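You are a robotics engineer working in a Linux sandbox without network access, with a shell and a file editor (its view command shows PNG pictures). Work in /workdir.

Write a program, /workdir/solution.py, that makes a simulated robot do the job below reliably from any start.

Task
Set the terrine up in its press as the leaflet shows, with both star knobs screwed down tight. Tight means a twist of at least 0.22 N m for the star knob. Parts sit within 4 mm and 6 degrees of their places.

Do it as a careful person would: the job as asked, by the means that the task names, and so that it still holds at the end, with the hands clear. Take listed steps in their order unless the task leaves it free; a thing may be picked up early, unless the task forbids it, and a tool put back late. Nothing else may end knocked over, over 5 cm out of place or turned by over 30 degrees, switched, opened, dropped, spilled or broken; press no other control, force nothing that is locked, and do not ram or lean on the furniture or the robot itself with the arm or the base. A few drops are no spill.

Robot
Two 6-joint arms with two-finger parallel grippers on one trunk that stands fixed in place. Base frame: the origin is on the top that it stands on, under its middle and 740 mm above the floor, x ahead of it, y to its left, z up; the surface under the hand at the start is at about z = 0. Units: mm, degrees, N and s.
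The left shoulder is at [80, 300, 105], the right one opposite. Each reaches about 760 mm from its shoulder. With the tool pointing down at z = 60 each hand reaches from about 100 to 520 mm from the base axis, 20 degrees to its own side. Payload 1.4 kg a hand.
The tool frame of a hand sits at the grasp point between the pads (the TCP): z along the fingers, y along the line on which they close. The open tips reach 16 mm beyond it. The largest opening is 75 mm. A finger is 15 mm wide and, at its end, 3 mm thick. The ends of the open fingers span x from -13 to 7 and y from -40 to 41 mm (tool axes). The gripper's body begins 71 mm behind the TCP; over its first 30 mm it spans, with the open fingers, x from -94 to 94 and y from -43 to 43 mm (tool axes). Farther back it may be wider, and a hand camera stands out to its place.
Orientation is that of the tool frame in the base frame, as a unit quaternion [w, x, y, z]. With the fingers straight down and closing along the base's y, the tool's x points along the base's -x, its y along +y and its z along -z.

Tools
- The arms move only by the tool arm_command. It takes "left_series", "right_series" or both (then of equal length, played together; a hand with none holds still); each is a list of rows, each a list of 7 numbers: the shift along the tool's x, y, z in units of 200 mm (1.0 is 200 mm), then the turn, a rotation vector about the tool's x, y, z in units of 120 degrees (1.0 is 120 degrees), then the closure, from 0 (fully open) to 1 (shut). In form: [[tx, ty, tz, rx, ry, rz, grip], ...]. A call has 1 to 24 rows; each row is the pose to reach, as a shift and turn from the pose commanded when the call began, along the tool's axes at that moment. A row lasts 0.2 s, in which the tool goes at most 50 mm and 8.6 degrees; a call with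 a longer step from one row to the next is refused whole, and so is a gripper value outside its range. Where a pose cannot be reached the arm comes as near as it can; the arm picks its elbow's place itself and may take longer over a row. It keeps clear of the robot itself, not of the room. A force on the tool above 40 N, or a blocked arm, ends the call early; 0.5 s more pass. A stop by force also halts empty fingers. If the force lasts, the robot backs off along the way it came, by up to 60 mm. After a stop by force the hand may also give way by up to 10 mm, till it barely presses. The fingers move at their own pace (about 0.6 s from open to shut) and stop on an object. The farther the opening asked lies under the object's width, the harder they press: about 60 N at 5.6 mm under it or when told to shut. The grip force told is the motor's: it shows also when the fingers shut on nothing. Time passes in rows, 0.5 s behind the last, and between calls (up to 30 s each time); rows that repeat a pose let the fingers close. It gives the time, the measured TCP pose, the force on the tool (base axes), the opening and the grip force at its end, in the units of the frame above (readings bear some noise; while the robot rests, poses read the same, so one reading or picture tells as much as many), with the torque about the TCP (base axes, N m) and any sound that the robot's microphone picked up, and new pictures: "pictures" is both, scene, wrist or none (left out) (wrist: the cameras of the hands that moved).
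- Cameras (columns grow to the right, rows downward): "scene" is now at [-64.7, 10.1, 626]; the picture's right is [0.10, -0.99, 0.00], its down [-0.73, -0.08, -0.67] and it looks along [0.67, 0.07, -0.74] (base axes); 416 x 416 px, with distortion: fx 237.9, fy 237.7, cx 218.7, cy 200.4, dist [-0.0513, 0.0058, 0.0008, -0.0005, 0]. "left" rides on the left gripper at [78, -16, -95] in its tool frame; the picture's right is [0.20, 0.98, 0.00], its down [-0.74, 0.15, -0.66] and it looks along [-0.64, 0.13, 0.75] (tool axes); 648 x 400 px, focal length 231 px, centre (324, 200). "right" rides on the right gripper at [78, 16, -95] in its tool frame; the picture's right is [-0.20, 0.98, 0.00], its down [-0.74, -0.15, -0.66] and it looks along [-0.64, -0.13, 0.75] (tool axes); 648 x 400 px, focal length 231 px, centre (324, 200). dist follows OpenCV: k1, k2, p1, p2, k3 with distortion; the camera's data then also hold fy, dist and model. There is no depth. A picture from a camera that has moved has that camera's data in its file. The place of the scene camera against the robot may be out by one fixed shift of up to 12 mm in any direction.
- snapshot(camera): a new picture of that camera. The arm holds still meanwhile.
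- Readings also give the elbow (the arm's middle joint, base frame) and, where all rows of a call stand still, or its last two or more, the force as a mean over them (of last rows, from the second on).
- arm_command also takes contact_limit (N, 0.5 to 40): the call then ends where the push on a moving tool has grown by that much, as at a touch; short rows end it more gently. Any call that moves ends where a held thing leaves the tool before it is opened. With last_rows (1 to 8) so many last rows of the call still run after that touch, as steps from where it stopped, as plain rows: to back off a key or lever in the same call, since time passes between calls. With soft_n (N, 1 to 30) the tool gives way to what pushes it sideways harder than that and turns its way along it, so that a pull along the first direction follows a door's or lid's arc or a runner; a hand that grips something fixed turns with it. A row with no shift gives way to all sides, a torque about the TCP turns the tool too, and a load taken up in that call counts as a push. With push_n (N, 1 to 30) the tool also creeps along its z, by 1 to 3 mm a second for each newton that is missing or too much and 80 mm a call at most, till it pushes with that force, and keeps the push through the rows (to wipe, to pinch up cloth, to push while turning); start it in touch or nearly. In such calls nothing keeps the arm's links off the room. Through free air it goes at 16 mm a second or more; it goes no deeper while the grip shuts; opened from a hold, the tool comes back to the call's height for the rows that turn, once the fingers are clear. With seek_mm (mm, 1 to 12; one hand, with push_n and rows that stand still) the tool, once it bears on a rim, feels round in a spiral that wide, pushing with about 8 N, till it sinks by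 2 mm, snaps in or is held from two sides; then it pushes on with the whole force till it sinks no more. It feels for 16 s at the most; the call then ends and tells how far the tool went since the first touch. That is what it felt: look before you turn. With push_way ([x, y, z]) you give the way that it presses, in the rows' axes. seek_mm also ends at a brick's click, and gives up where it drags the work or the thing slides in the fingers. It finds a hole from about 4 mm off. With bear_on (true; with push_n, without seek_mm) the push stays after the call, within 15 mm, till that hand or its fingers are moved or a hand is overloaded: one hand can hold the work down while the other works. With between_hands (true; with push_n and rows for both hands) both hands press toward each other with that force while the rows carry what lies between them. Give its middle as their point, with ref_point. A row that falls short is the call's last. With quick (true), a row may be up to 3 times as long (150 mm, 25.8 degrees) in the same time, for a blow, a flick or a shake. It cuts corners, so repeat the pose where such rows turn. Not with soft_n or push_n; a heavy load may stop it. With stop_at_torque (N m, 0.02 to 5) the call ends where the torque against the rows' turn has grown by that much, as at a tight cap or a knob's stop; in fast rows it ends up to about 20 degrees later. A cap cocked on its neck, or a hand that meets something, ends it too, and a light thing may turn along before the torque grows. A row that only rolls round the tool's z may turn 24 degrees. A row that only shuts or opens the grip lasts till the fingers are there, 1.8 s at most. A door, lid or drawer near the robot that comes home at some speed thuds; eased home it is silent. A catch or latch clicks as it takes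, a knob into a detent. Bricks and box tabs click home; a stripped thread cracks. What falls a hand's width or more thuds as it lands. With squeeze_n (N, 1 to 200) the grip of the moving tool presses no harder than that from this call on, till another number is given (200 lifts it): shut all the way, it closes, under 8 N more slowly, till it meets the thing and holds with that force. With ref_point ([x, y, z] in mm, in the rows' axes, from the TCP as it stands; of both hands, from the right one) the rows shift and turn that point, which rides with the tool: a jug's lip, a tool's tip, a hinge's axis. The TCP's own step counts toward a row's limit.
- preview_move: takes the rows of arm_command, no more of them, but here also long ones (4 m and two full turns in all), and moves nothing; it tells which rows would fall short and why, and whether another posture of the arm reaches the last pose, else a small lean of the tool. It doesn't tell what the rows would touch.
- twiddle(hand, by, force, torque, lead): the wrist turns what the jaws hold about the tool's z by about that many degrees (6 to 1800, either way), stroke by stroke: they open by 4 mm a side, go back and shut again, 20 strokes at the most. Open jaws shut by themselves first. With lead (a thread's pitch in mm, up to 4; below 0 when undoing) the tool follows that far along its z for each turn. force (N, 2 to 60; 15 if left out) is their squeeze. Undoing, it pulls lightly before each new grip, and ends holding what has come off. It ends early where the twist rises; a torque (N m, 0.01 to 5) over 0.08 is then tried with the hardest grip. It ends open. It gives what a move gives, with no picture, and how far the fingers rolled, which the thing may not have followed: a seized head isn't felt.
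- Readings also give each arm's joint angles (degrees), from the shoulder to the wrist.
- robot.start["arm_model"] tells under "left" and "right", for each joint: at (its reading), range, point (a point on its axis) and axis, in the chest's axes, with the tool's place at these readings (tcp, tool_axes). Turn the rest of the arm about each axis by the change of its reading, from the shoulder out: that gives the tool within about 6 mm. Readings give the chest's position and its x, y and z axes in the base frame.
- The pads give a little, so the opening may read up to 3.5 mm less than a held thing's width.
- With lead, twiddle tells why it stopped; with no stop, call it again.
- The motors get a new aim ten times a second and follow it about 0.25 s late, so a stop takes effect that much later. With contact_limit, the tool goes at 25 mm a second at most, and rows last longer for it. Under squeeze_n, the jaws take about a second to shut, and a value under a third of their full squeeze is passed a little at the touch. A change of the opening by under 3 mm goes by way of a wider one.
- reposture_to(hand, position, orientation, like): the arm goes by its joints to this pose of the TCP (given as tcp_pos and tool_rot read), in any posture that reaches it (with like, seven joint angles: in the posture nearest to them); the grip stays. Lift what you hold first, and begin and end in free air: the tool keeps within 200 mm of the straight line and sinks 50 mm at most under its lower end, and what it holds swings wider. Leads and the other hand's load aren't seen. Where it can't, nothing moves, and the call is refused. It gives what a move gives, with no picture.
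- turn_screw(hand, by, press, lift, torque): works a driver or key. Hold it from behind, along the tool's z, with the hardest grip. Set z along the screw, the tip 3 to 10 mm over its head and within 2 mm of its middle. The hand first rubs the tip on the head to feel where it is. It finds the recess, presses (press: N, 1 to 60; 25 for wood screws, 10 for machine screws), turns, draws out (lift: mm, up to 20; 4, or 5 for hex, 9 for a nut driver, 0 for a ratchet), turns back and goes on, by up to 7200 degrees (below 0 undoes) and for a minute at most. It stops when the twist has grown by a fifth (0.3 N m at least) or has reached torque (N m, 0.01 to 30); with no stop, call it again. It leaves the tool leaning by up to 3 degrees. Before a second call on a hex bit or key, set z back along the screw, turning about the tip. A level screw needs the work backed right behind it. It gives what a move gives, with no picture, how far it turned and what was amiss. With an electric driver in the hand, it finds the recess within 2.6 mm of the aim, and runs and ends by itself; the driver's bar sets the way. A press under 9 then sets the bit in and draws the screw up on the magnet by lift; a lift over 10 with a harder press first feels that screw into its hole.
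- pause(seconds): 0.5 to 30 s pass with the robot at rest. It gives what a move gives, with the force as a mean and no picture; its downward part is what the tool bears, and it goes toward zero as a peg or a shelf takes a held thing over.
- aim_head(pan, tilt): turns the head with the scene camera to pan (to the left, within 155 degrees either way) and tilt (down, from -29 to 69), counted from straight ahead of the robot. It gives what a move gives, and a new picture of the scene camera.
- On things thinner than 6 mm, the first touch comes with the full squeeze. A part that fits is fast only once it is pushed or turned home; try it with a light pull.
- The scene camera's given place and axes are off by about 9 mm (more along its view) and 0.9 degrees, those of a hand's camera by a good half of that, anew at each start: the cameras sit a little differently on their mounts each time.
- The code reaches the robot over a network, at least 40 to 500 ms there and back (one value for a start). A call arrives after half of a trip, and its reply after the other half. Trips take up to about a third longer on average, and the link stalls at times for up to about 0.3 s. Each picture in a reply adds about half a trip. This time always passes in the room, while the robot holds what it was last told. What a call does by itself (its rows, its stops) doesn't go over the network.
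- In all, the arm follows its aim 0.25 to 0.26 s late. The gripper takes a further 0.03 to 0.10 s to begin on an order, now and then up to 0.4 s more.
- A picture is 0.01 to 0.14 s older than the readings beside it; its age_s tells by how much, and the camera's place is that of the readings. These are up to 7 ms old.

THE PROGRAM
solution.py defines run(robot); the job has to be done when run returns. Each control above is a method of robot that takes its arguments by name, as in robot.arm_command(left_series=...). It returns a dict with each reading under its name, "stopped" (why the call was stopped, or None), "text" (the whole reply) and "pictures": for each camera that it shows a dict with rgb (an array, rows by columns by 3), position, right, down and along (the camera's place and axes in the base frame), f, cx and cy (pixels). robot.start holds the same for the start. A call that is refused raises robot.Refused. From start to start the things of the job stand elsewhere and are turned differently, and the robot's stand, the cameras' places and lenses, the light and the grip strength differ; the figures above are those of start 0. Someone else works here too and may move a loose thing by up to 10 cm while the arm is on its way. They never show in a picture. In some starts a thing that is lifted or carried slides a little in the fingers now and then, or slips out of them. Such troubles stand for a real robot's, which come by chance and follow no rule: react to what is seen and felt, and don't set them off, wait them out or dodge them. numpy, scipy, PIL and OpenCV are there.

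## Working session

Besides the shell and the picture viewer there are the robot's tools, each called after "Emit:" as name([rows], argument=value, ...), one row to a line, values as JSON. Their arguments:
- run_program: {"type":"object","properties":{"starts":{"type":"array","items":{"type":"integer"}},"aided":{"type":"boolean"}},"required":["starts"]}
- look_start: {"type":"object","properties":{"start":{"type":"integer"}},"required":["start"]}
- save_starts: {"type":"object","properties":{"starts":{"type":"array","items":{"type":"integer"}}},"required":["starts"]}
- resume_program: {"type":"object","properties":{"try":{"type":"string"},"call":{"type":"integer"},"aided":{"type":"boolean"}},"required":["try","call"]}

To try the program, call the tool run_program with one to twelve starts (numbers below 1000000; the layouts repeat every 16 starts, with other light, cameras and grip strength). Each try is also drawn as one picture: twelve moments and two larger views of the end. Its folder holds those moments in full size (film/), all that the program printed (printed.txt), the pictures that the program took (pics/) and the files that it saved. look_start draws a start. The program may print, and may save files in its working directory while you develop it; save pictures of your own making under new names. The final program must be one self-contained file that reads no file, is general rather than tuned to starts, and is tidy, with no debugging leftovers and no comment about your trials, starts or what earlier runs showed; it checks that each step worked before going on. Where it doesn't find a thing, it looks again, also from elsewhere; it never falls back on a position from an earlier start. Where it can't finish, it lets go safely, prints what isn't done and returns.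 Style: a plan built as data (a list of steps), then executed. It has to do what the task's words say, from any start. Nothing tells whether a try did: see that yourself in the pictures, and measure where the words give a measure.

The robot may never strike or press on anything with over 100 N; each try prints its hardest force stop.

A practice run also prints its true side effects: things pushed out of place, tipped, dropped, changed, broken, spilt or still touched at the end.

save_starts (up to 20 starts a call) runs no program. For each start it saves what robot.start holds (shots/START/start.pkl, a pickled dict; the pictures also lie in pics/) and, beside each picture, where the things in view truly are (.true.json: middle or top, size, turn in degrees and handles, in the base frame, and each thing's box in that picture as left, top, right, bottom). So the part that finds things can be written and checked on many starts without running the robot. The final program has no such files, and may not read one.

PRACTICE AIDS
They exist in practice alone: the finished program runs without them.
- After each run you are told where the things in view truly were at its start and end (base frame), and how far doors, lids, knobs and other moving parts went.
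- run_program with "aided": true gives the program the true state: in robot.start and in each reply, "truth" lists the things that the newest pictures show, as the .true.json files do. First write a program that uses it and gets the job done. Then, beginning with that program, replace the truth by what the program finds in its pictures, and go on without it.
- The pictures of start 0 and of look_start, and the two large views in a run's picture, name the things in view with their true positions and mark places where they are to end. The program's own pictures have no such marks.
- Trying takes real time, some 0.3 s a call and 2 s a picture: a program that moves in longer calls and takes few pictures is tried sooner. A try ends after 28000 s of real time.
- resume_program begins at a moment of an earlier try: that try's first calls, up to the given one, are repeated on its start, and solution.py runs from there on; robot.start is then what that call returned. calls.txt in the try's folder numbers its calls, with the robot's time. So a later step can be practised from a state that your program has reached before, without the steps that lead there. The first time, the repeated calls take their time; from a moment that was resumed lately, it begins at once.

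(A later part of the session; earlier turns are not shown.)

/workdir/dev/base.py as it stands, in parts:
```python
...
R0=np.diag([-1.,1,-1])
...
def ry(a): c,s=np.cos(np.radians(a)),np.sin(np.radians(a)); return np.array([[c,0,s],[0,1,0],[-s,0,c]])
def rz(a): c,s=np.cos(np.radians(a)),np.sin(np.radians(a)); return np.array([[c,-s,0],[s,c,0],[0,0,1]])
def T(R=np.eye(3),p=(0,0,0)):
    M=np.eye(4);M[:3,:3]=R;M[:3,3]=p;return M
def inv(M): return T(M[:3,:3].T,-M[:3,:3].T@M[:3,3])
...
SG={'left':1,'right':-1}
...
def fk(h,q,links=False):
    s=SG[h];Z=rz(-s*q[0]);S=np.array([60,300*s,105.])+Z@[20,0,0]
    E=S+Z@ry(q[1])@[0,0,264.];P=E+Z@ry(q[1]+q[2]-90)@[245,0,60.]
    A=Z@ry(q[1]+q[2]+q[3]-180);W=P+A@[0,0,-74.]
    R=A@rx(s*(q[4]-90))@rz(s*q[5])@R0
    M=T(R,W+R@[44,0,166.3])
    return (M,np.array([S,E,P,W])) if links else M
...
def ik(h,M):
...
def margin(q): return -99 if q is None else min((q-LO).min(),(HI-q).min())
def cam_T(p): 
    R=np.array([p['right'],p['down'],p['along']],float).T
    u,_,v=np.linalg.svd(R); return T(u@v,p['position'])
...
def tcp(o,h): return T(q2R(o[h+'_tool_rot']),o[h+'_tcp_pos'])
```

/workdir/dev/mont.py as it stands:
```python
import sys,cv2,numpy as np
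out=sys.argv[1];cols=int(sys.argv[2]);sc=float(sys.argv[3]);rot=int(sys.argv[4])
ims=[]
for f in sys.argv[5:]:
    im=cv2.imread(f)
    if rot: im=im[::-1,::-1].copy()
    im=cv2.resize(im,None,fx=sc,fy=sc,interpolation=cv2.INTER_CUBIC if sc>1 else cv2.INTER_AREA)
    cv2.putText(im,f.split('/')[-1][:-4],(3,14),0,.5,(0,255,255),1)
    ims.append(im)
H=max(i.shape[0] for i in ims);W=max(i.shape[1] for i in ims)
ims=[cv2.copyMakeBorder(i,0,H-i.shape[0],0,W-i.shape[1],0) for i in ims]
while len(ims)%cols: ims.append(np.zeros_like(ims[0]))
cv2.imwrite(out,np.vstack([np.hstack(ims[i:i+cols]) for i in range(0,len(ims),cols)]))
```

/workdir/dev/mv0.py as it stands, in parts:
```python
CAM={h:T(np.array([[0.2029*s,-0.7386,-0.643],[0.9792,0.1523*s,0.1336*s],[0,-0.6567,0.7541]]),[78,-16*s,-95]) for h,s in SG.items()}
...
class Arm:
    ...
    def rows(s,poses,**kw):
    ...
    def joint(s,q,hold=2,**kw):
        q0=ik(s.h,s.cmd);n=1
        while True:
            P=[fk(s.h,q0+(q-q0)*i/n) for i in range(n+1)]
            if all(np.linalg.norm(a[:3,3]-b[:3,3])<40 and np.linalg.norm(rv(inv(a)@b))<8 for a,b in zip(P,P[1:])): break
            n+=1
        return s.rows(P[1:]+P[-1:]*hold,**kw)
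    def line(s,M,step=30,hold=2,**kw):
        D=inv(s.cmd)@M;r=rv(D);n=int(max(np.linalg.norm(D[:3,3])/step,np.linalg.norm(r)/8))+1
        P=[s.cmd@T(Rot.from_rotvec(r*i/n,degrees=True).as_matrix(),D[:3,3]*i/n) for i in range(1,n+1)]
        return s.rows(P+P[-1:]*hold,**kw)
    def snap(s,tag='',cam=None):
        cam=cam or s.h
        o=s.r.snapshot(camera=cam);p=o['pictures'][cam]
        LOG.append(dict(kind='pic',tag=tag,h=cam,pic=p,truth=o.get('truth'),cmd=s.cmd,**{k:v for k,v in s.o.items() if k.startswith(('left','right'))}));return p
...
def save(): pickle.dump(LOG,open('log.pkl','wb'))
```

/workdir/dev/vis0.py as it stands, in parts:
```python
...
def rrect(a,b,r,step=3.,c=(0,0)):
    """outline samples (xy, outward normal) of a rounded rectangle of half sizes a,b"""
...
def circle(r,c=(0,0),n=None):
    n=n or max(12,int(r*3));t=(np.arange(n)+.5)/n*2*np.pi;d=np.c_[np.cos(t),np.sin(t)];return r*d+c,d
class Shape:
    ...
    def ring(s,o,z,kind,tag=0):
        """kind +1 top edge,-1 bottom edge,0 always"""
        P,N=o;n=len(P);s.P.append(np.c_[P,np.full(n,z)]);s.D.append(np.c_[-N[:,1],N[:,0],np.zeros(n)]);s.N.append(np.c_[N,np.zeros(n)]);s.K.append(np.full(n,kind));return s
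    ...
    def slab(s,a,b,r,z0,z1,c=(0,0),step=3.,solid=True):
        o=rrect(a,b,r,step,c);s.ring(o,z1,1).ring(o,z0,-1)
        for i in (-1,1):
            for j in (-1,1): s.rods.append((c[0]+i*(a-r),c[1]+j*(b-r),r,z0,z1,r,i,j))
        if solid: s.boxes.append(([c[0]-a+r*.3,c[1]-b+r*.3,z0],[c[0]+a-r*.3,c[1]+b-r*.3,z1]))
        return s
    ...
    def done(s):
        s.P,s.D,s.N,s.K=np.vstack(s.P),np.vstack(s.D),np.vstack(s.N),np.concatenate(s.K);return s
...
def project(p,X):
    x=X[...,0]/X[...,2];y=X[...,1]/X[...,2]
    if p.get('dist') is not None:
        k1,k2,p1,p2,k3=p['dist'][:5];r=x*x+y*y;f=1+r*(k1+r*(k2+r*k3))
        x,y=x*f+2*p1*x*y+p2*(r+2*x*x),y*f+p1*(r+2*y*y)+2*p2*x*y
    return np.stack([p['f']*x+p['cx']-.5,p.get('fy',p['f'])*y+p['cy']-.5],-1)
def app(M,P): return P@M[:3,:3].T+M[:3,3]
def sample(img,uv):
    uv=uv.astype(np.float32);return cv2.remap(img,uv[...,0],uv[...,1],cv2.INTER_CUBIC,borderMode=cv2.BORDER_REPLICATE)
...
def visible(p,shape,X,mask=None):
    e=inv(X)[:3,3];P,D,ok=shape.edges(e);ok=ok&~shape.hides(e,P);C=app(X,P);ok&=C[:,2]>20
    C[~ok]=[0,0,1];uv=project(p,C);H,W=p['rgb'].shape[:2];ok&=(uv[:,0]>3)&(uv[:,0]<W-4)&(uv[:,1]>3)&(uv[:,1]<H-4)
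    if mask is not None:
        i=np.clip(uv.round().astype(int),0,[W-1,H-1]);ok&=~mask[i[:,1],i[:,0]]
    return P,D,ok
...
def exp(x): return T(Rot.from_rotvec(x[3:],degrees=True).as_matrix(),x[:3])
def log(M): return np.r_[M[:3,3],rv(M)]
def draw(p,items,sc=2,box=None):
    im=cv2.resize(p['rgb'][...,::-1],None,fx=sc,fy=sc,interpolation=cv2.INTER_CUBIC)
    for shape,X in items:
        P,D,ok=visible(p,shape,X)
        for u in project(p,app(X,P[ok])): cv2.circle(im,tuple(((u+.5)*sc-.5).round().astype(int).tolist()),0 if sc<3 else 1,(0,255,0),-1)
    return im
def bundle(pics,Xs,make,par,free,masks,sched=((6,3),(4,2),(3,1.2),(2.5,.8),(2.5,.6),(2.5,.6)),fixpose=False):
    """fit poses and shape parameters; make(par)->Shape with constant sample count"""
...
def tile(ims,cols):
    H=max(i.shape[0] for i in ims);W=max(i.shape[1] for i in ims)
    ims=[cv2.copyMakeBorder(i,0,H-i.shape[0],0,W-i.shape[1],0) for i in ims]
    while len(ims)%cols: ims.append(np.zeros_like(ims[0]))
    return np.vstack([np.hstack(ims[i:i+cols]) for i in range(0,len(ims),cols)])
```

View /workdir/v/a.png

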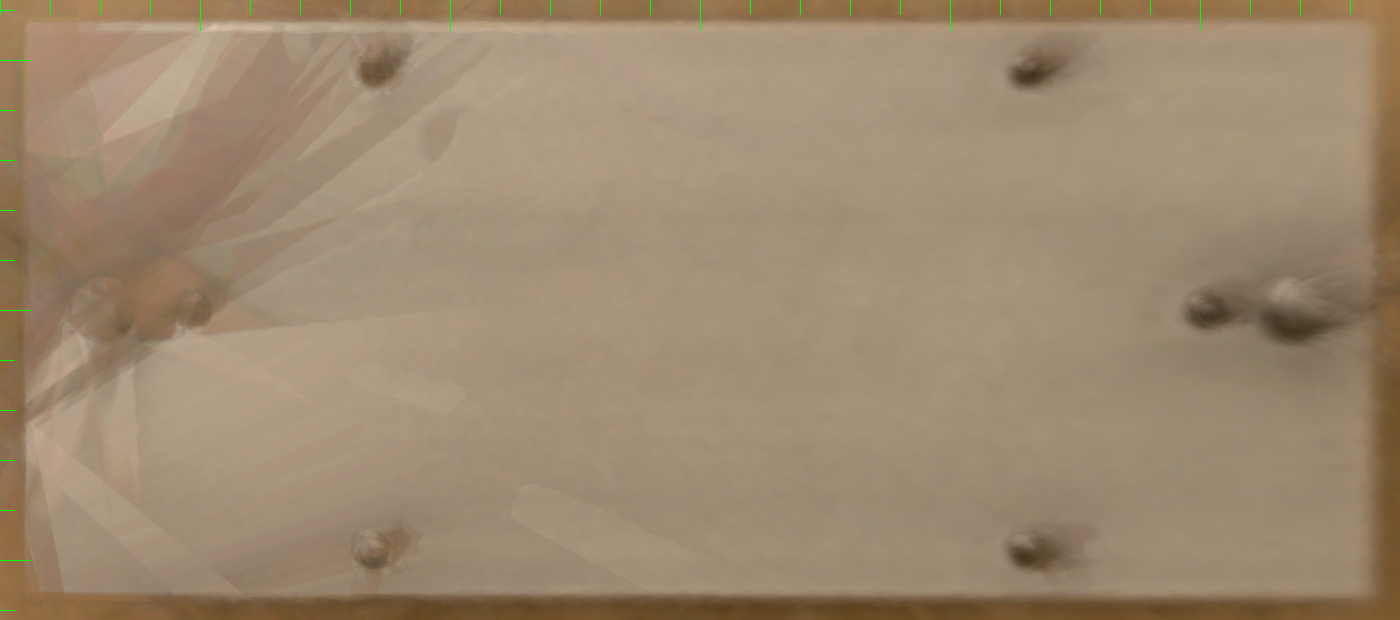

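```bash
cd /workdir/dev; cat > g3.py <<'E'
from vis0 import *
import sys
L=[e for e in pickle.load(open('../runs/004_start0/log.pkl','rb')) if e['kind']=='pic' and e['h']!='scene']
MK=pickle.load(open('mk0.pkl','rb'))
CAL={'left':([0.71,-0.3,0.58,-0.36,0.78,-0.4],[-4.48,3.01,-2.85,0.04,-0.11,-0.04]),'right':([0.36,-1.39,1.96,-2.22,-0.37,1.12],[-0.94,-1.54,-5.27,0.07,-0.19,0.35])}
def cam(e):
    h=e['h'];return fk(h,ik(h,tcp(e,h))+CAL[h][0])@exp(np.array(CAL[h][1]))@inv(tcp(e,h))@cam_T(e['pic'])
def sc(o,a,b,a0,b0): return o[0]*[a/a0,b/b0],o[1]
def tray(a):
    s=Shape();s.ring(rrect(95,42.5,8),20,1).ring(sc(rrect(95,42.5,8),a['a0'],a['b0'],95,42.5),0,-1).ring(sc(rrect(92,40,6),95-a['w'],42.5-a['w'],92,40),20,0);return s.done()
def mould(a):
    s=Shape().slab(80,28,3,0,60);s.boxes=[([-79,-27,0],[79,27,48])]
    for i in (-1,1): s.boxes+=[([-79,i*27-.5,0],[79,i*27+.5,60]),([i*79-.5,-27,0],[i*79+.5,27,60])]
    o=sc(rrect(77,25,1),80-a['w'],28-a['w'],77,25);s.ring(o,60,0).ring(o,a['fill'],0);return s.done()
def plate(a):
    s=Shape().slab(75.5,23.5,2,0,a['t'])
    o=sc(rrect(18,7,1.5,2),a['ha'],a['hb'],18,7);s.ring(o,36,1).ring(o,a['t'],-1);s.boxes.append(([-a['ha'],-a['hb'],0],[a['ha'],a['hb'],36]))
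    for i in (-1,1):
        for j in (-1,1): s.rods.append((i*(a['ha']-1.5),j*(a['hb']-1.5),1.5,10.1,36,1.5,i,j))
        s.ring(circle(a['ro'],(i*a['rx'],0),48),a['rh'],1).ring(circle(a['ro'],(i*a['rx'],0),48),a['t'],-1).ring(circle(a['ri'],(i*a['rx'],0),48),a['rh'],0)
    return s.done()
def bar(a):
    s=Shape().slab(133,14,4,0,12)
    for i in (-1,1): s.ring(circle(a['r'],(i*a['hx'],0),24),12,0)
    return s.done()
def rect(p,X,xr,yr,z,s=4,plane='z'):
    gx,gy=np.meshgrid(np.arange(xr[0],xr[1],1/s),np.arange(yr[1],yr[0],-1/s));zz=np.full_like(gx,z)
    G=np.stack([gx,gy,zz] if plane=='z' else [gx,zz,gy] if plane=='y' else [zz,gx,gy],-1)
    im=sample(p['rgb'][...,::-1].copy(),project(p,app(X,G)))
    for x in range(-200,200,10):
        if xr[0]<=x<xr[1]: cv2.line(im,((x-xr[0])*s,0),((x-xr[0])*s,8 if x%50 else 20),(0,255,0))
        if yr[0]<=x<yr[1]: cv2.line(im,(0,(yr[1]-x)*s),(8 if x%50 else 20,(yr[1]-x)*s),(0,255,0))
    return im
def crop(p,sh,X,sc=3,m=15):
    im=draw(p,[(sh,X)],sc);P,D,ok=visible(p,sh,X);u=project(p,app(X,P[ok]));lo=np.maximum(u.min(0)-m,0).astype(int)*sc;hi=(u.max(0)+m).astype(int)*sc
    return im[lo[1]:hi[1],lo[0]:hi[0]][::-1,::-1]
if __name__=='__main__':
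  out={};ims=[]
  for name,mk,par,W in [('drip tray',tray,dict(a0=95,b0=42.5,w=3),T(rz(163),[304,355,0])),('terrine mould',mould,dict(w=3,fill=48),T(rz(-169),[557,241,0])),
     ('pressing plate',plate,dict(t=8.1,ha=18,hb=7,ro=17,ri=14,rx=47,rh=13),T(rz(59),[565,-399,0])),('bridge bar',bar,dict(r=5,hx=118.5),T(rz(-92),[553,-83,0]))]:
    E=[e for e in L if e['tag']==name];pics=[e['pic'] for e in E];M=[MK[e['h']] for e in E]
    Xs=[inv(cam(e))@W for e in E]
    for k in range(2): Xs,par,st=bundle(pics,Xs,mk,par,list(par),M,sched=((6,3),(4,2),(4,2),(3,1.2),(2.5,.8),(2.5,.8)))
    print(name,{k:round(float(v),2) for k,v in par.items()},st)
    for e,X in zip(E,Xs): print('   ',log(inv(W)@cam(e)@X))
    out[name]=(Xs,par)
    ims+=[cv2.resize(c,None,fx=600/max(c.shape),fy=600/max(c.shape),interpolation=cv2.INTER_AREA) for c in [crop(pics[i],mk(par),Xs[i],4) for i in (1,2,-1)]]
  pickle.dump(out,open('g3.pkl','wb'));cv2.imwrite('../v/a.png',np.vstack([tile(ims[i:i+3]+[np.zeros((1,600,3),np.uint8)],4)[:,:1800] for i in range(0,12,3)]))
E
python3 g3.py
```

```text
drip tray {'a0': 95.77, 'b0': 41.02, 'w': 0.08} [0.73, 0.7, 0.91, 0.96, 0.8, 0.77]
    [ -2.22  -2.77 -10.09  -1.72  -0.22  -0.58]
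    [-1.2   2.85  1.44  0.84 -1.67  1.65]
    [ 0.65 -1.12 -2.23 -1.03 -0.67 -0.24]
    [ 1.3   0.08 -2.28 -0.49 -0.69 -0.09]
    [-0.1   0.75 -0.02  0.8  -0.92  0.83]
    [ 0.86  0.62 -6.35  1.77 -1.29 -0.48]
terrine mould {'w': 0.05, 'fill': 45.07} [0.78, 0.76, 0.7, 0.84, 0.79, 0.76]
    [-2.51  7.46 -6.28 -0.6   1.09 -0.53]
    [-4.27  5.72 -6.86 -1.95  1.54  0.31]
    [-5.21  2.85 -6.79 -1.97  0.64  0.16]
    [-8.3   1.1  -6.55 -0.12 -0.6  -0.86]
    [-9.82  0.07 -5.14 -0.28 -1.77 -0.64]
    [-2.08 -0.69 -4.69  1.07  0.24 -0.83]
pressing plate {'t': 6.44, 'ha': 18.32, 'hb': 6.84, 'ro': 14.8, 'ri': 14.39, 'rx': 46.45, 'rh': 12.93} [0.56, 0.34, 0.34, 0.43, 0.55, 0.49]
    [ 0.05  0.04  8.26 -1.85  4.05 -0.17]
    [ 2.07 -2.56 -1.68 -3.76  0.33 -0.29]
    [ 1.13 -4.33  0.88 -3.69  0.88 -0.45]
    [ 6.84  3.75  9.56 -3.63 -3.17  2.53]
    [ 3.65 -1.8  -0.21 -3.18 -0.2   0.2 ]
    [ 5.61 -1.4   3.74 -2.76  0.07 -0.22]
bridge bar {'r': 2.84, 'hx': 118.58} [0.95, 0.74, 0.67]
    [-1.13  1.09  2.34  7.44  0.97  1.23]
    [-3.33  2.1   2.2   3.63  1.61  2.05]
    [-3.51  2.19 -1.73  3.41  0.12  0.95]
```

View /workdir/v/a.png

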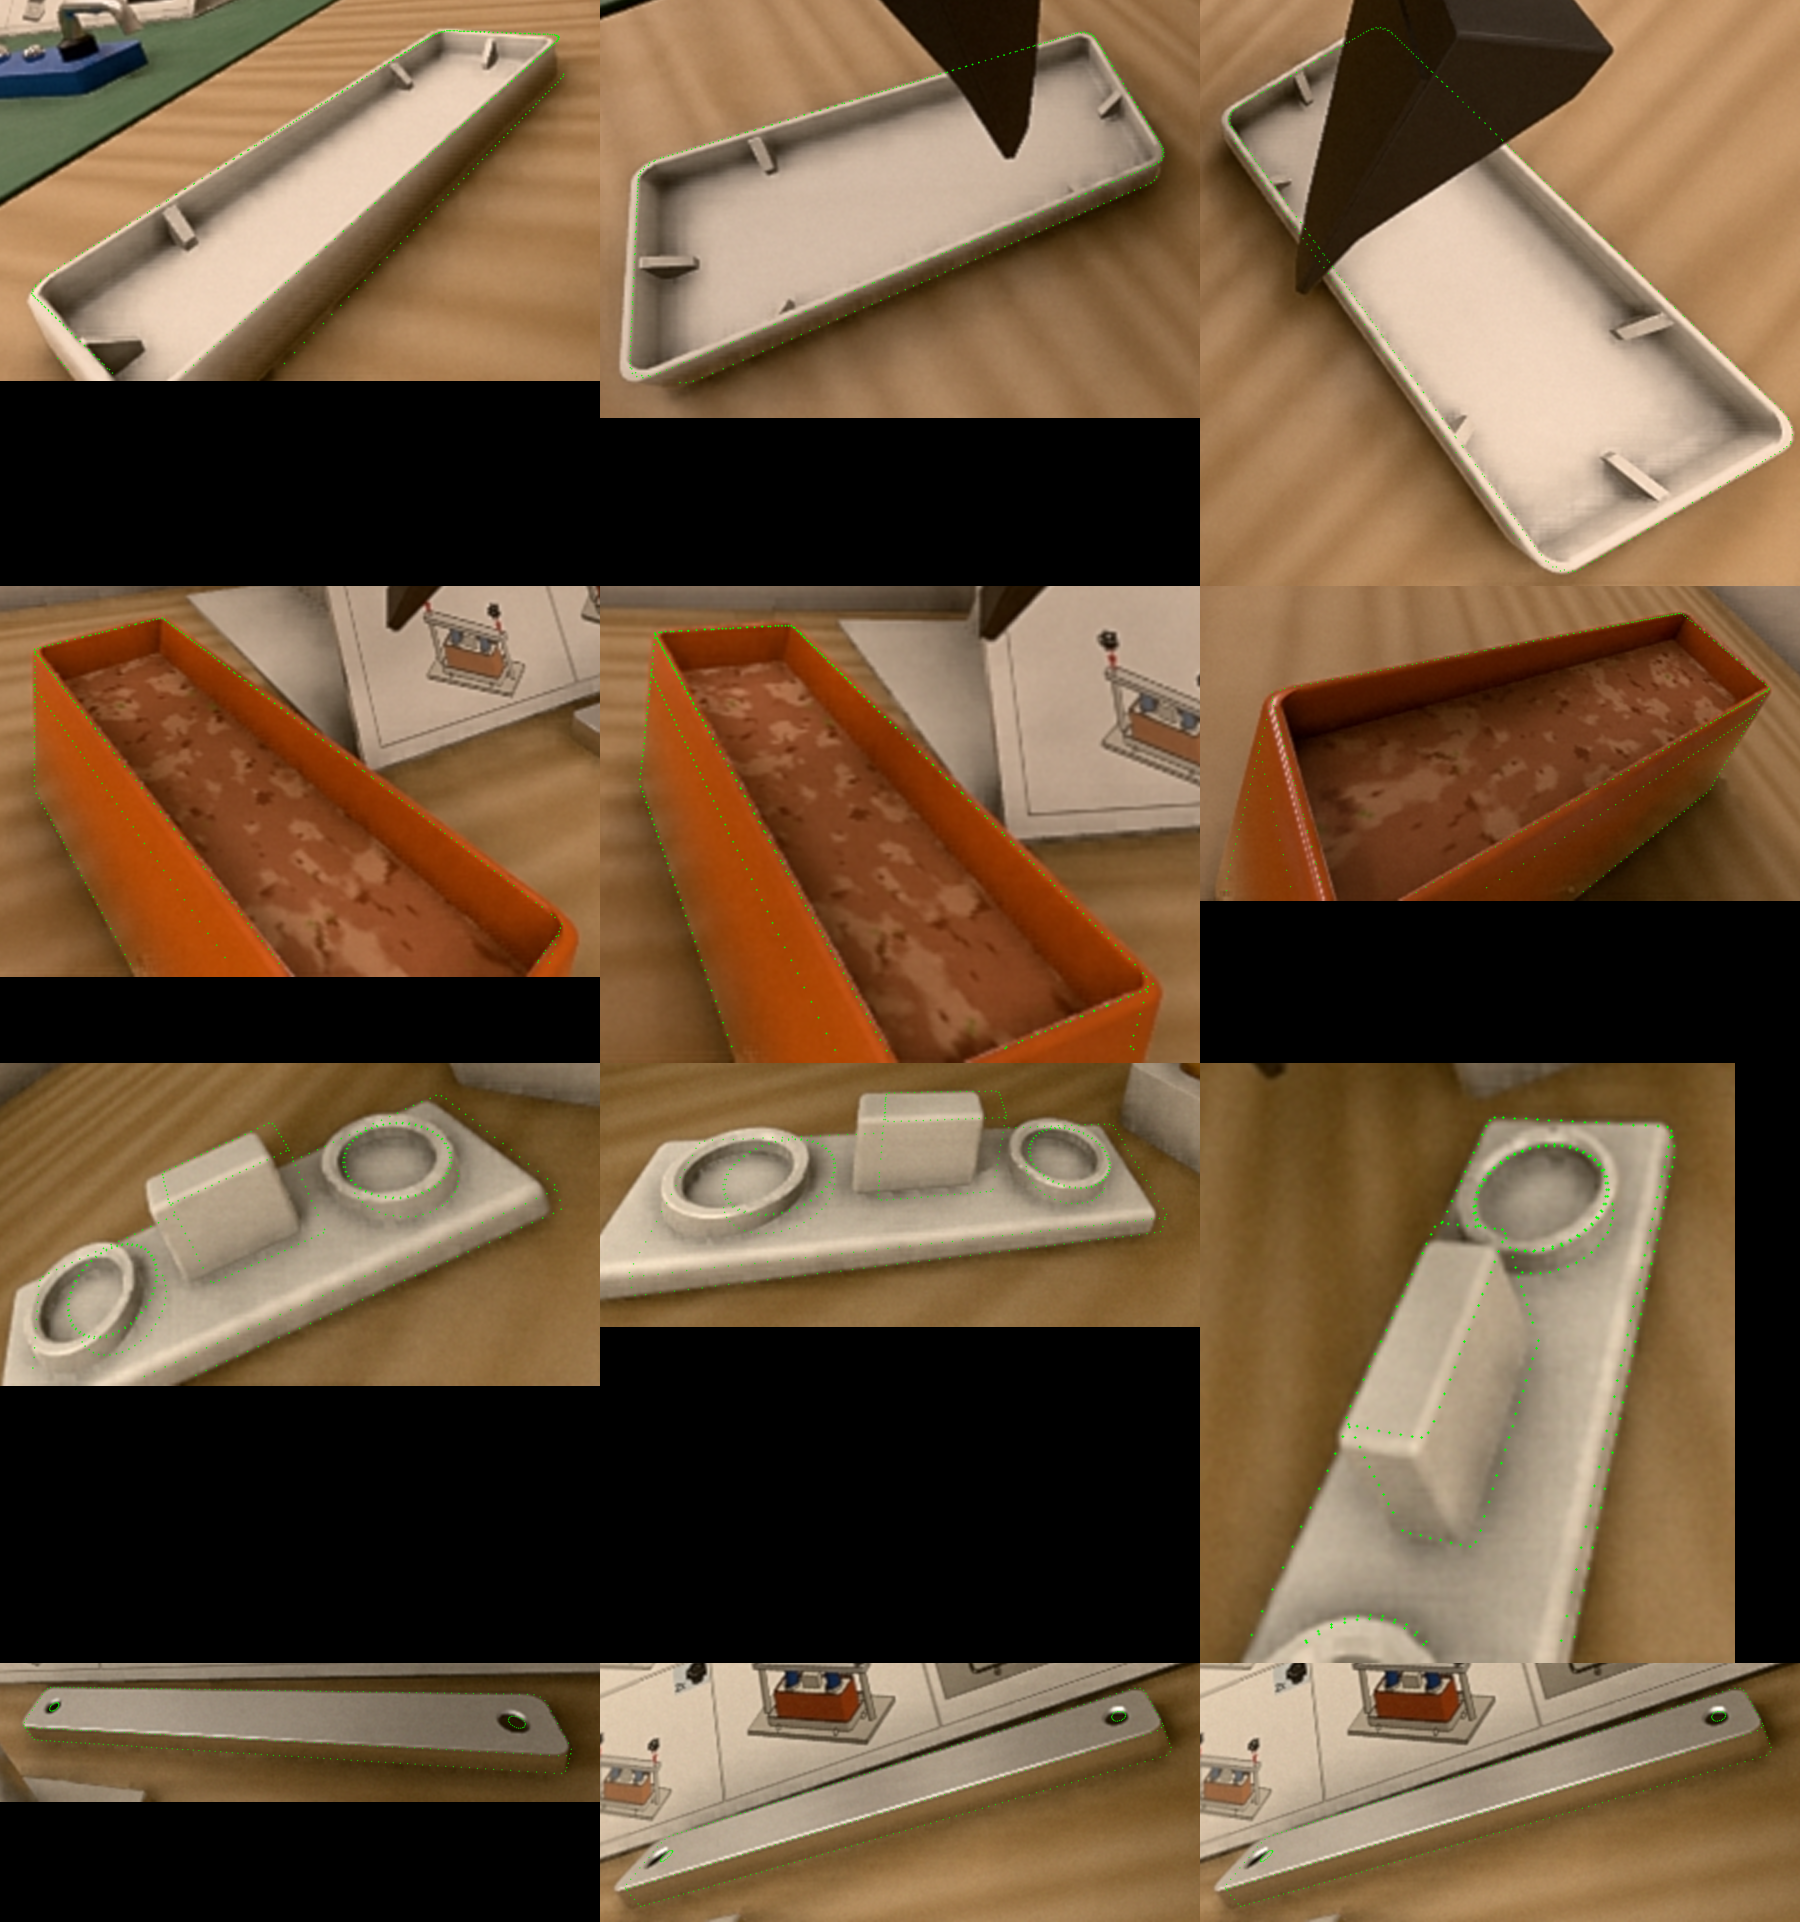

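```bash
cd /workdir; cat > dev/e2.py <<'E'
def look(h,tgt,eye):
    best=None;rng=np.random.default_rng(1)
    for i in range(6000):
        R=rz(rng.uniform(-180,180))@ry(-rng.uniform(0,110))@rz(rng.uniform(-40,40))@R0
        M=T(R,np.array(eye)-R@CAM[h][:3,3]);q=ik(h,M)
        if margin(q)<4: continue
        v=(inv(M@CAM[h])@[*tgt,1])[:3];c=np.linalg.norm(v/np.linalg.norm(v)-np.array([0,-.42,.9]))
        if best is None or c<best[0]: best=(c,q)
    print(best);return best[1]
def run(robot):
    A={h:Arm(robot,h) for h in SG}
    for h in SG:
        A[h].joint(np.array([0,0,70,80,90,0.]));A[h].joint(np.array([0,-10,60,50,90,0.]))
    for h in SG:
        for g in (0,.25,.5,.75,1):
            A[h].g=g;A[h].rows([A[h].cmd]*5);A[h].snap('open')
        A[h].g=0
    A['right'].joint(np.array([20,5,75,60,90,0.]))
    c=app(A['right'].cmd,np.array([-10,0,-90.]));print(c)
    A['left'].joint(look('left',c,[c[0]-60,c[1]+330,c[2]+60]))
    for roll in (-110,-70,-30,10,50,100):
        A['right'].joint(np.array([20,5,75,60,90,roll]));A['left'].rows([A['left'].cmd]);A['left'].snap('grip')
    save()
E
cat dev/base.py dev/mv0.py dev/e2.py > solution.py
```

```text
(no output)
```

Emit:
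run_program(starts=[0])

```text
start 0: the program crashed; ended at 35 s after 25 calls; force stops 0; side effects: none; picture: runs/005_start0/film.png
truly, at the start (base frame, mm): terrine press middle [380.0, 17.0, 67.0], turned -2.0 degrees; drip tray middle [287.0, 258.0, 10.0], turned 164.0 degrees; terrine mould middle [557.0, 241.0, 30.0], turned -169.0 degrees; pressing plate middle [565.0, -399.0, 18.0], turned 59.0 degrees; bridge bar middle [553.0, -83.0, 6.0], turned -92.0 degrees; pusher block middle [465.0, -233.0, 20.0], turned -140.0 degrees; pusher block middle [399.0, -230.0, 20.0], turned 143.0 degrees; star knob middle [405.0, -93.0, 12.0], turned -155.0 degrees; star knob middle [290.0, -199.0, 12.0], turned -136.0 degrees; tart shell middle [357.0, -487.0, 12.0], turned 124.0 degrees; salmon cone middle [463.0, -518.0, 49.0], turned 90.0 degrees; tart shell middle [277.0, -487.0, 12.0], turned 90.0 degrees; avocado cone middle [527.0, -518.0, 49.0], turned 90.0 degrees; pastry tray middle [317.0, -527.0, 6.0], turned -90.0 degrees; cone stand middle [495.0, -550.0, 15.0], turned -90.0 degrees; tart shell middle [357.0, -567.0, 12.0], turned 141.0 degrees
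truly, at the end (base frame, mm): terrine press middle [380.0, 17.0, 67.0], turned -2.0 degrees; drip tray middle [287.0, 258.0, 10.0], turned 164.0 degrees; terrine mould middle [557.0, 241.0, 30.0], turned -169.0 degrees; pressing plate middle [565.0, -399.0, 18.0], turned 59.0 degrees; bridge bar middle [553.0, -83.0, 6.0], turned -92.0 degrees; pusher block middle [465.0, -233.0, 20.0], turned -140.0 degrees; pusher block middle [399.0, -230.0, 20.0], turned 143.0 degrees; star knob middle [405.0, -93.0, 12.0], turned -155.0 degrees; star knob middle [290.0, -199.0, 12.0], turned -136.0 degrees; terrine press leaflet middle [679.0, -50.0, 133.0], turned -90.0 degrees; salmon cone middle [463.0, -518.0, 49.0], turned 90.0 degrees; tart shell middle [357.0, -487.0, 12.0], turned 124.0 degrees; avocado cone middle [527.0, -518.0, 49.0], turned 90.0 degrees; tart shell middle [277.0, -487.0, 12.0], turned 90.0 degrees
Traceback (most recent call last):
  File "solution.py", line 95, in run
    c=app(A['right'].cmd,np.array([-10,0,-90.]));print(c)
      ^^^
NameError: name 'app' is not defined
```

```bash
cd /workdir; python3 dev/mont.py v/a.png 3 1 1 $(ls runs/005_start0/pics/*_left.png | tail -6) $(ls runs/005_start0/pics/*_left.png | sed -n '2p;4p;6p')
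```

```text
(no output)
```

View /workdir/v/a.png

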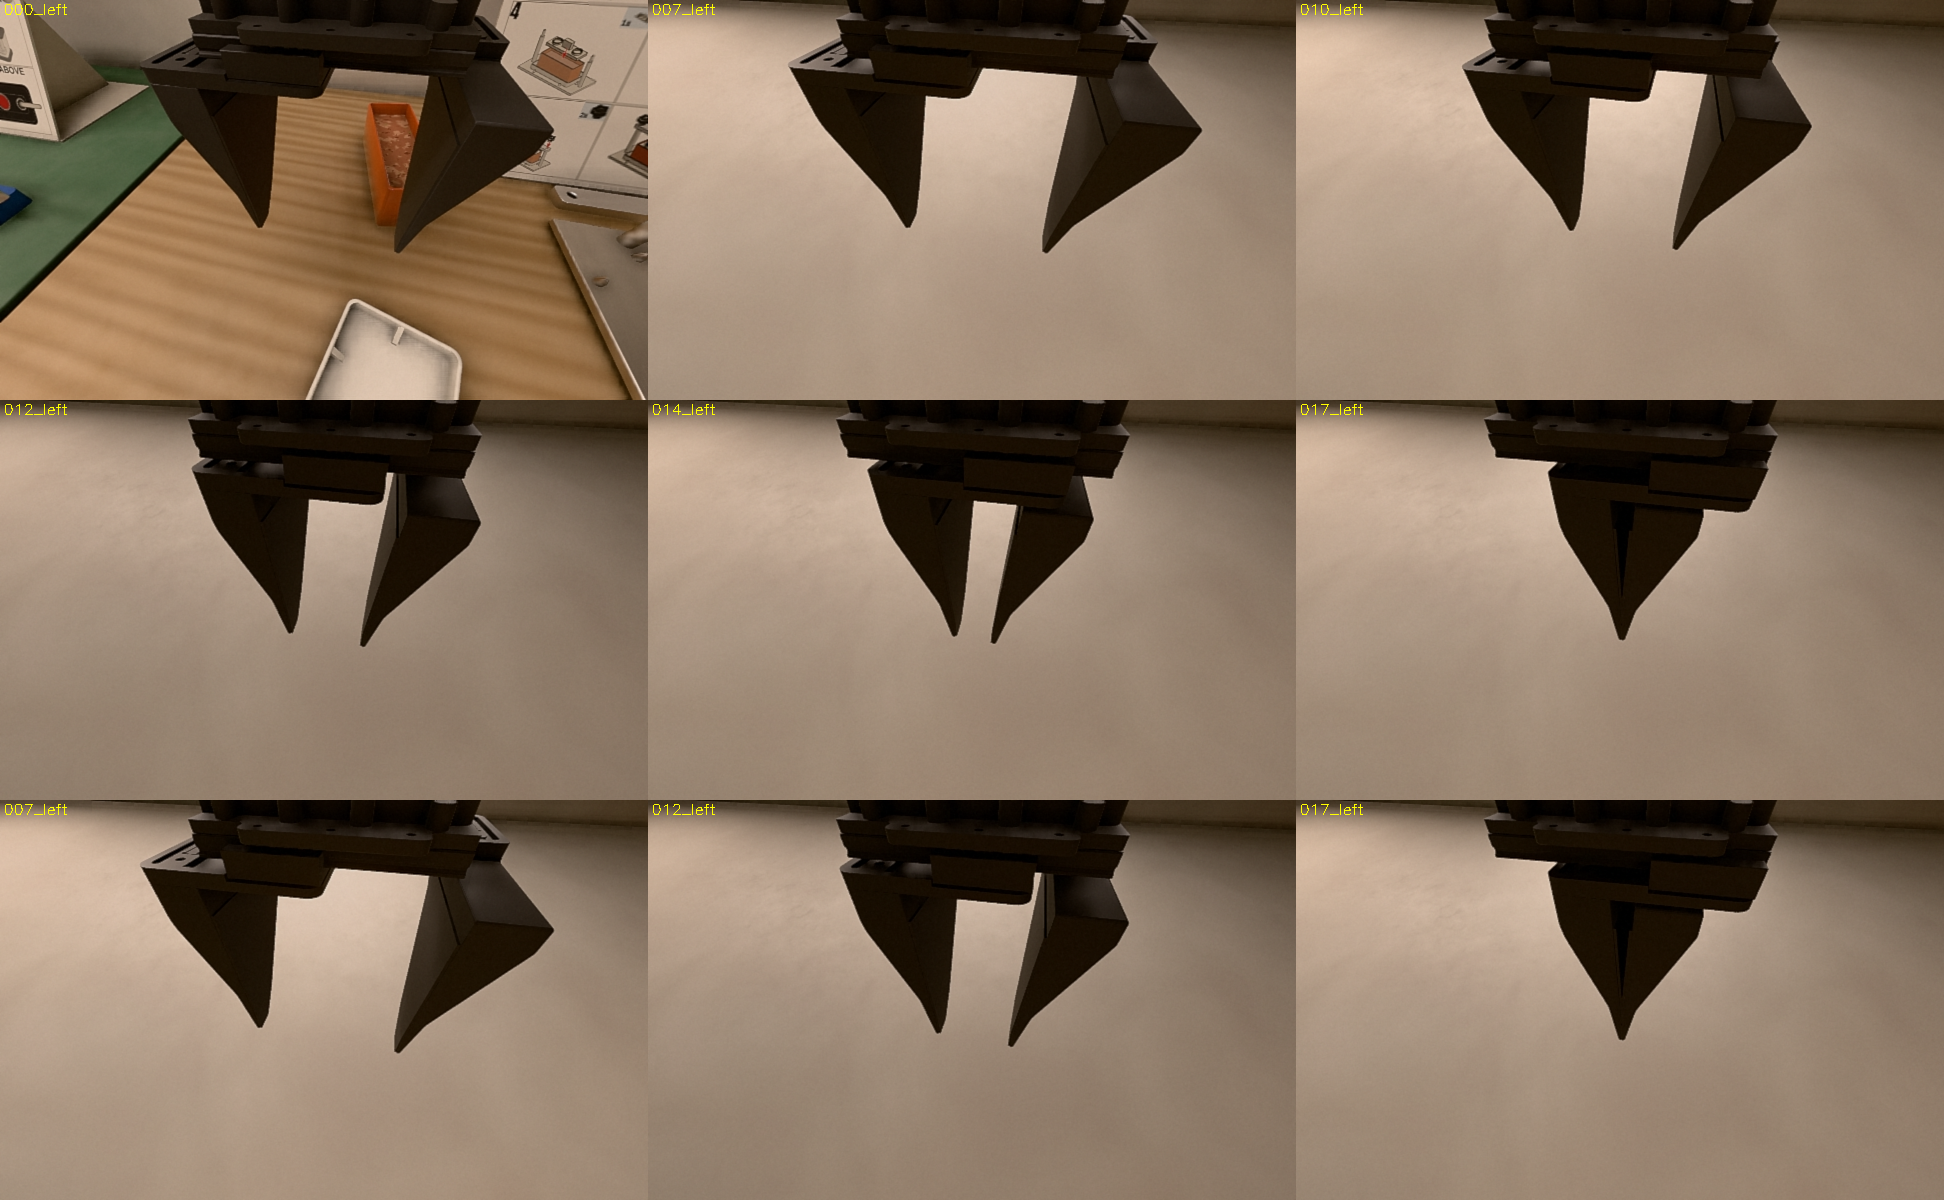

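```bash
cd /workdir; echo "def app(M,P): return P@M[:3,:3].T+M[:3,3]" >> dev/base.py; cat dev/base.py dev/mv0.py dev/e2.py > solution.py
```

```text
(no output)
```

Emit:
run_program(starts=[0], aided=true)

```text
start 0: the program ran to its end; ended at 62 s after 44 calls; force stops 0; side effects: none; picture: runs/006_start0/film.png
truly, at the start (base frame, mm): terrine press middle [380.0, 17.0, 67.0], turned -2.0 degrees; drip tray middle [287.0, 258.0, 10.0], turned 164.0 degrees; terrine mould middle [557.0, 241.0, 30.0], turned -169.0 degrees; pressing plate middle [565.0, -399.0, 18.0], turned 59.0 degrees; bridge bar middle [553.0, -83.0, 6.0], turned -92.0 degrees; pusher block middle [465.0, -233.0, 20.0], turned -140.0 degrees; pusher block middle [399.0, -230.0, 20.0], turned 143.0 degrees; star knob middle [405.0, -93.0, 12.0], turned -155.0 degrees; star knob middle [290.0, -199.0, 12.0], turned -136.0 degrees; tart shell middle [357.0, -487.0, 12.0], turned 124.0 degrees; salmon cone middle [463.0, -518.0, 49.0], turned 90.0 degrees; tart shell middle [277.0, -487.0, 12.0], turned 90.0 degrees; avocado cone middle [527.0, -518.0, 49.0], turned 90.0 degrees; pastry tray middle [317.0, -527.0, 6.0], turned -90.0 degrees; cone stand middle [495.0, -550.0, 15.0], turned -90.0 degrees; tart shell middle [357.0, -567.0, 12.0], turned 141.0 degrees
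truly, at the end (base frame, mm): terrine press middle [380.0, 17.0, 67.0], turned -2.0 degrees; drip tray middle [287.0, 258.0, 10.0], turned 164.0 degrees; terrine mould middle [557.0, 241.0, 30.0], turned -169.0 degrees; pressing plate middle [565.0, -399.0, 18.0], turned 59.0 degrees; bridge bar middle [553.0, -83.0, 6.0], turned -92.0 degrees; pusher block middle [465.0, -233.0, 20.0], turned -140.0 degrees; pusher block middle [399.0, -230.0, 20.0], turned 143.0 degrees; star knob middle [405.0, -93.0, 12.0], turned -155.0 degrees; star knob middle [290.0, -199.0, 12.0], turned -136.0 degrees; terrine press leaflet middle [679.0, -50.0, 133.0], turned -90.0 degrees
[ 383.66 -182.2   332.64]
(np.float64(0.016347075761859002), array([ 37.32,  -2.42,  59.31,  61.49,  58.02, -54.67]))
```

```bash
cd /workdir; python3 dev/mont.py v/a.png 3 1 1 $(ls runs/006_start0/pics/*_left.png | tail -6)
```

```text
(no output)
```

View /workdir/v/a.png

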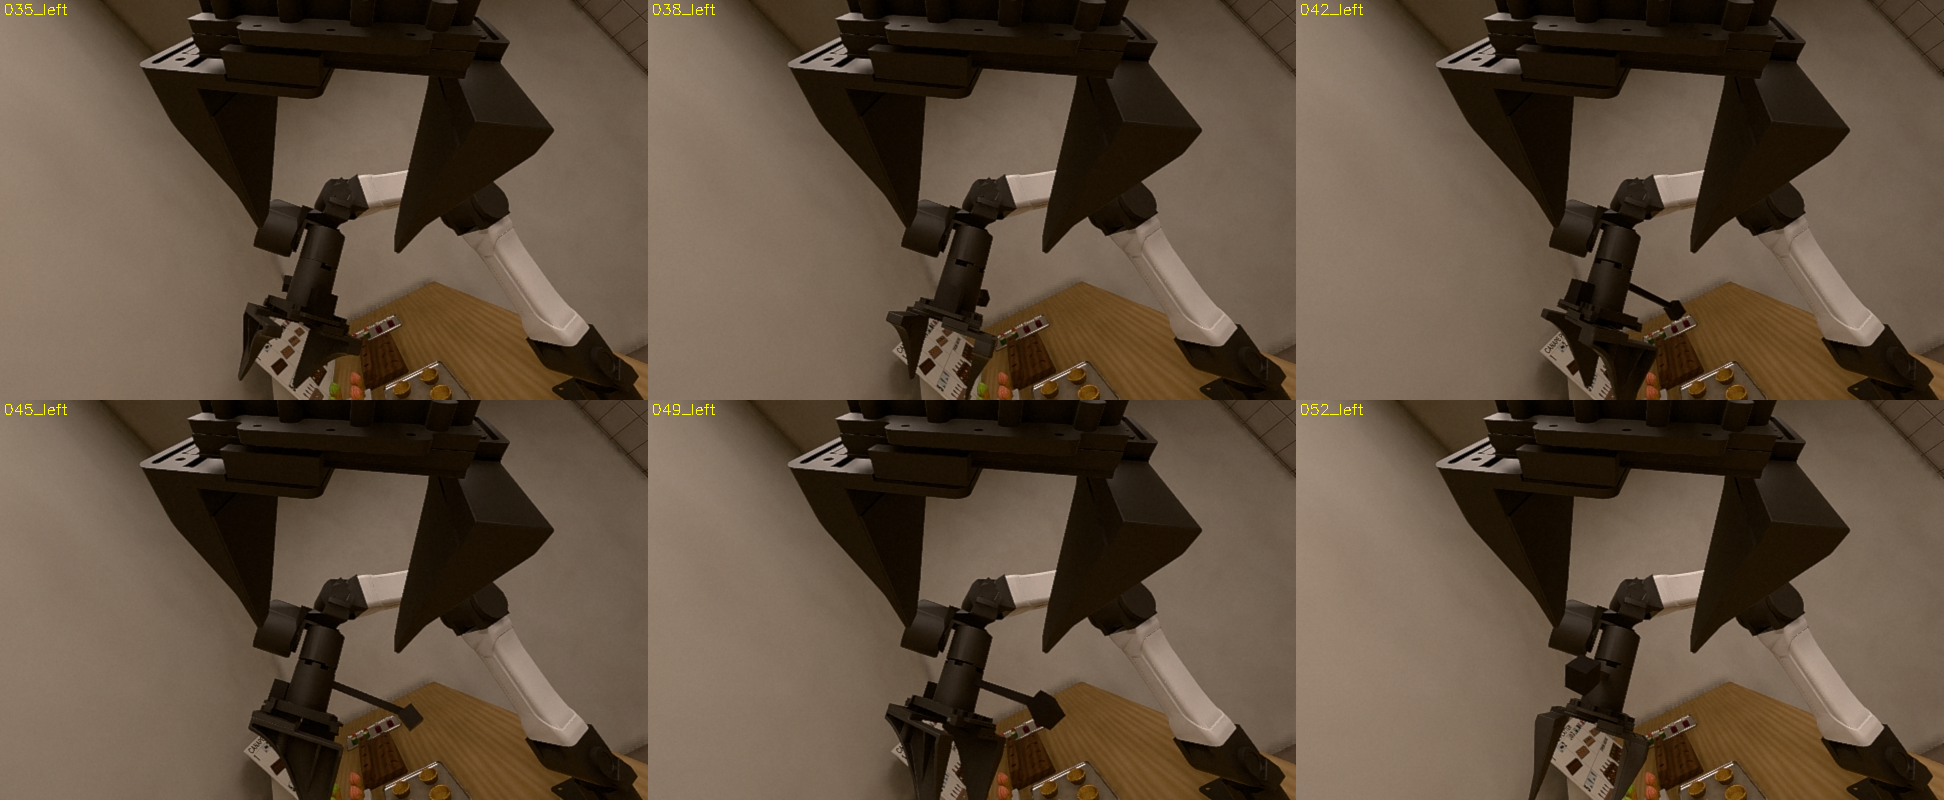

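```bash
cd /workdir/dev; cat > g4.py <<'E'
from g3 import *
L=[e for e in pickle.load(open('../runs/006_start0/log.pkl','rb')) if e['kind']=='pic']
G=[e for e in L if e['tag']=='grip'];ims=[]
for e,pl,z in [(G[3],'y',0),(G[2],'y',0),(G[1],'x',-30),(G[5],'x',-30)]:
    W=fk('right',ik('right',tcp(e,'right'))+CAL['right'][0])@T(ry(180));X=inv(cam(e))@W
    print(inv(X)[:3,3])
    im=rect(e['pic'],X,(-130,130),(-30,290),-z,2,pl);im=(255*(im/255.)**.55).astype(np.uint8)
    for x in range(-100,101,50): cv2.line(im,((x+130)*2,0),((x+130)*2,640),(0,200,0) if x else (0,0,255))
    for x in range(0,290,50): cv2.line(im,(0,(290-x)*2),(520,(290-x)*2),(0,200,0) if x else (0,0,255))
    ims.append(im)
cv2.imwrite('../v/a.png',tile(ims,4))
# silhouettes
for h in SG:
  for e in [e for e in L if e['tag']=='open' and e['h']==h]:
    g=e['pic']['rgb'].mean(2).astype(np.float32);g=cv2.resize(g,None,fx=4,fy=4,interpolation=cv2.INTER_CUBIC)
    c=max(cv2.findContours((g<85).astype(np.uint8),0,1)[0],key=len);a=cv2.approxPolyDP(c,4,True)[:,0]/4-.375
    print(h,e[h+'_gripper_width'],[tuple(x) for x in a.round(0).astype(int).tolist() if x[1]<360]) if e[h+'_gripper_width']>50 else 0
E
python3 g4.py
```

```text
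[ 36.75 333.53  96.31]
[251.46 260.54  96.04]
[370.63  66.67  96.75]
[-288.69   -6.95   96.07]
left 74.9 [(0, 331), (454, 359), (495, 337), (494, 336), (488, 337), (453, 355), (452, 352), (465, 346), (460, 346), (460, 348), (450, 352), (448, 348), (452, 345), (456, 345), (449, 345), (448, 343), (465, 333), (454, 332), (451, 333), (451, 329), (447, 328), (506, 332), (474, 275), (411, 205), (389, 172), (385, 173), (379, 186), (369, 304), (344, 301), (336, 301), (329, 303), (324, 307), (314, 330), (312, 332), (219, 324), (219, 312), (246, 201), (252, 167), (253, 148), (250, 146), (247, 147), (221, 175), (115, 244), (94, 268), (94, 271), (147, 336), (146, 342), (138, 357), (167, 357), (121, 359), (116, 358), (112, 357), (103, 358), (97, 356), (94, 356), (93, 354), (88, 355), (87, 352), (85, 354), (76, 351), (72, 352), (71, 350), (65, 351), (63, 350), (59, 351), (58, 348), (52, 348), (52, 346), (48, 346), (46, 343), (45, 345), (42, 344), (41, 342), (39, 343), (36, 343), (34, 339), (28, 340), (27, 337), (24, 337), (23, 339), (21, 335), (16, 336), (14, 333), (13, 334), (14, 336), (13, 336), (7, 333), (6, 331), (3, 335), (3, 331)]
left 56.0 [(0, 327), (449, 348), (470, 335), (469, 334), (464, 334), (448, 342), (440, 341), (439, 340), (447, 338), (446, 336), (443, 336), (447, 332), (447, 328), (457, 328), (480, 330), (452, 273), (394, 204), (373, 169), (369, 171), (365, 181), (363, 191), (354, 301), (349, 302), (315, 298), (300, 299), (294, 303), (288, 328), (286, 330), (237, 325), (237, 319), (265, 196), (270, 161), (271, 151), (268, 150), (265, 151), (243, 179), (148, 249), (132, 272), (172, 337), (170, 345), (163, 358), (168, 358), (128, 359), (124, 359), (121, 357), (111, 358), (108, 355), (108, 356), (104, 356), (102, 355), (97, 355), (96, 353), (89, 353), (90, 352), (81, 352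), (74, 349), (72, 350), (69, 347), (64, 348), (60, 345), (58, 346), (53, 342), (48, 342), (48, 340), (46, 341), (44, 339), (45, 338), (39, 336), (37, 338), (35, 336), (31, 336), (30, 334), (29, 335), (25, 332), (22, 333), (22, 330), (22, 332), (18, 332), (17, 330), (11, 330), (8, 327), (5, 328), (5, 326), (1, 324)]
right 74.9 [(545, 278), (527, 255), (427, 185), (402, 158), (396, 154), (393, 156), (393, 169), (396, 186), (425, 315), (426, 331), (336, 337), (333, 336), (323, 313), (318, 309), (305, 308), (279, 310), (269, 191), (263, 178), (259, 177), (237, 212), (176, 281), (145, 339), (145, 341), (177, 358), (173, 357), (167, 357), (164, 355), (162, 357), (158, 356), (157, 358), (156, 358), (157, 359), (158, 358), (162, 359), (145, 356), (139, 349), (133, 348), (130, 344), (128, 345), (127, 342), (121, 340), (117, 335), (115, 336), (114, 340), (117, 341), (123, 347), (125, 346), (128, 346), (127, 348), (130, 353), (495, 343), (483, 342), (473, 339), (467, 336), (464, 332), (461, 333), (460, 328), (455, 327), (471, 289), (475, 287), (542, 281)]
right 56.0 [(508, 283), (508, 280), (493, 258), (403, 187), (380, 157), (376, 159), (378, 182), (409, 329), (408, 332), (361, 336), (359, 334), (352, 310), (347, 306), (331, 305), (294, 308), (284, 192), (277, 175), (273, 176), (255, 209), (206, 268), (194, 285), (170, 338), (171, 341), (184, 349), (179, 347), (172, 346), (175, 350), (172, 351), (170, 348), (165, 347), (163, 344), (160, 343), (157, 348), (148, 350), (149, 354), (145, 352), (144, 350), (150, 348), (150, 347), (143, 350), (140, 346), (135, 346), (120, 335), (114, 329), (104, 324), (101, 320), (90, 313), (88, 309), (85, 310), (84, 307), (82, 308), (71, 298), (66, 295), (66, 294), (61, 292), (53, 284), (50, 285), (47, 281), (40, 277), (38, 273), (32, 271), (26, 263),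 (22, 262), (22, 260), (19, 260), (17, 256), (14, 256), (10, 252), (8, 253), (6, 248), (0, 248), (0, 253), (2, 255), (5, 255), (7, 257), (10, 255), (11, 261), (15, 261), (17, 264), (19, 263), (20, 266), (23, 266), (24, 269), (31, 273), (32, 277), (35, 277), (38, 282), (42, 281), (43, 284), (47, 285), (48, 288), (52, 289), (52, 293), (55, 292), (55, 295), (58, 295), (58, 297), (62, 296), (63, 301), (67, 304), (68, 306), (70, 306), (71, 308), (75, 309), (76, 312), (82, 313), (83, 319), (85, 319), (86, 317), (87, 320), (95, 327), (97, 328), (99, 332), (105, 336), (111, 338), (112, 341), (121, 347), (122, 351), (125, 353), (126, 352), (126, 354), (128, 354), (131, 359), (471, 345), (465, 344), (458, 328), (441, 328), (441, 323), (440, 322), (438, 312), (440, 298), (443, 291), (503, 285)]
```

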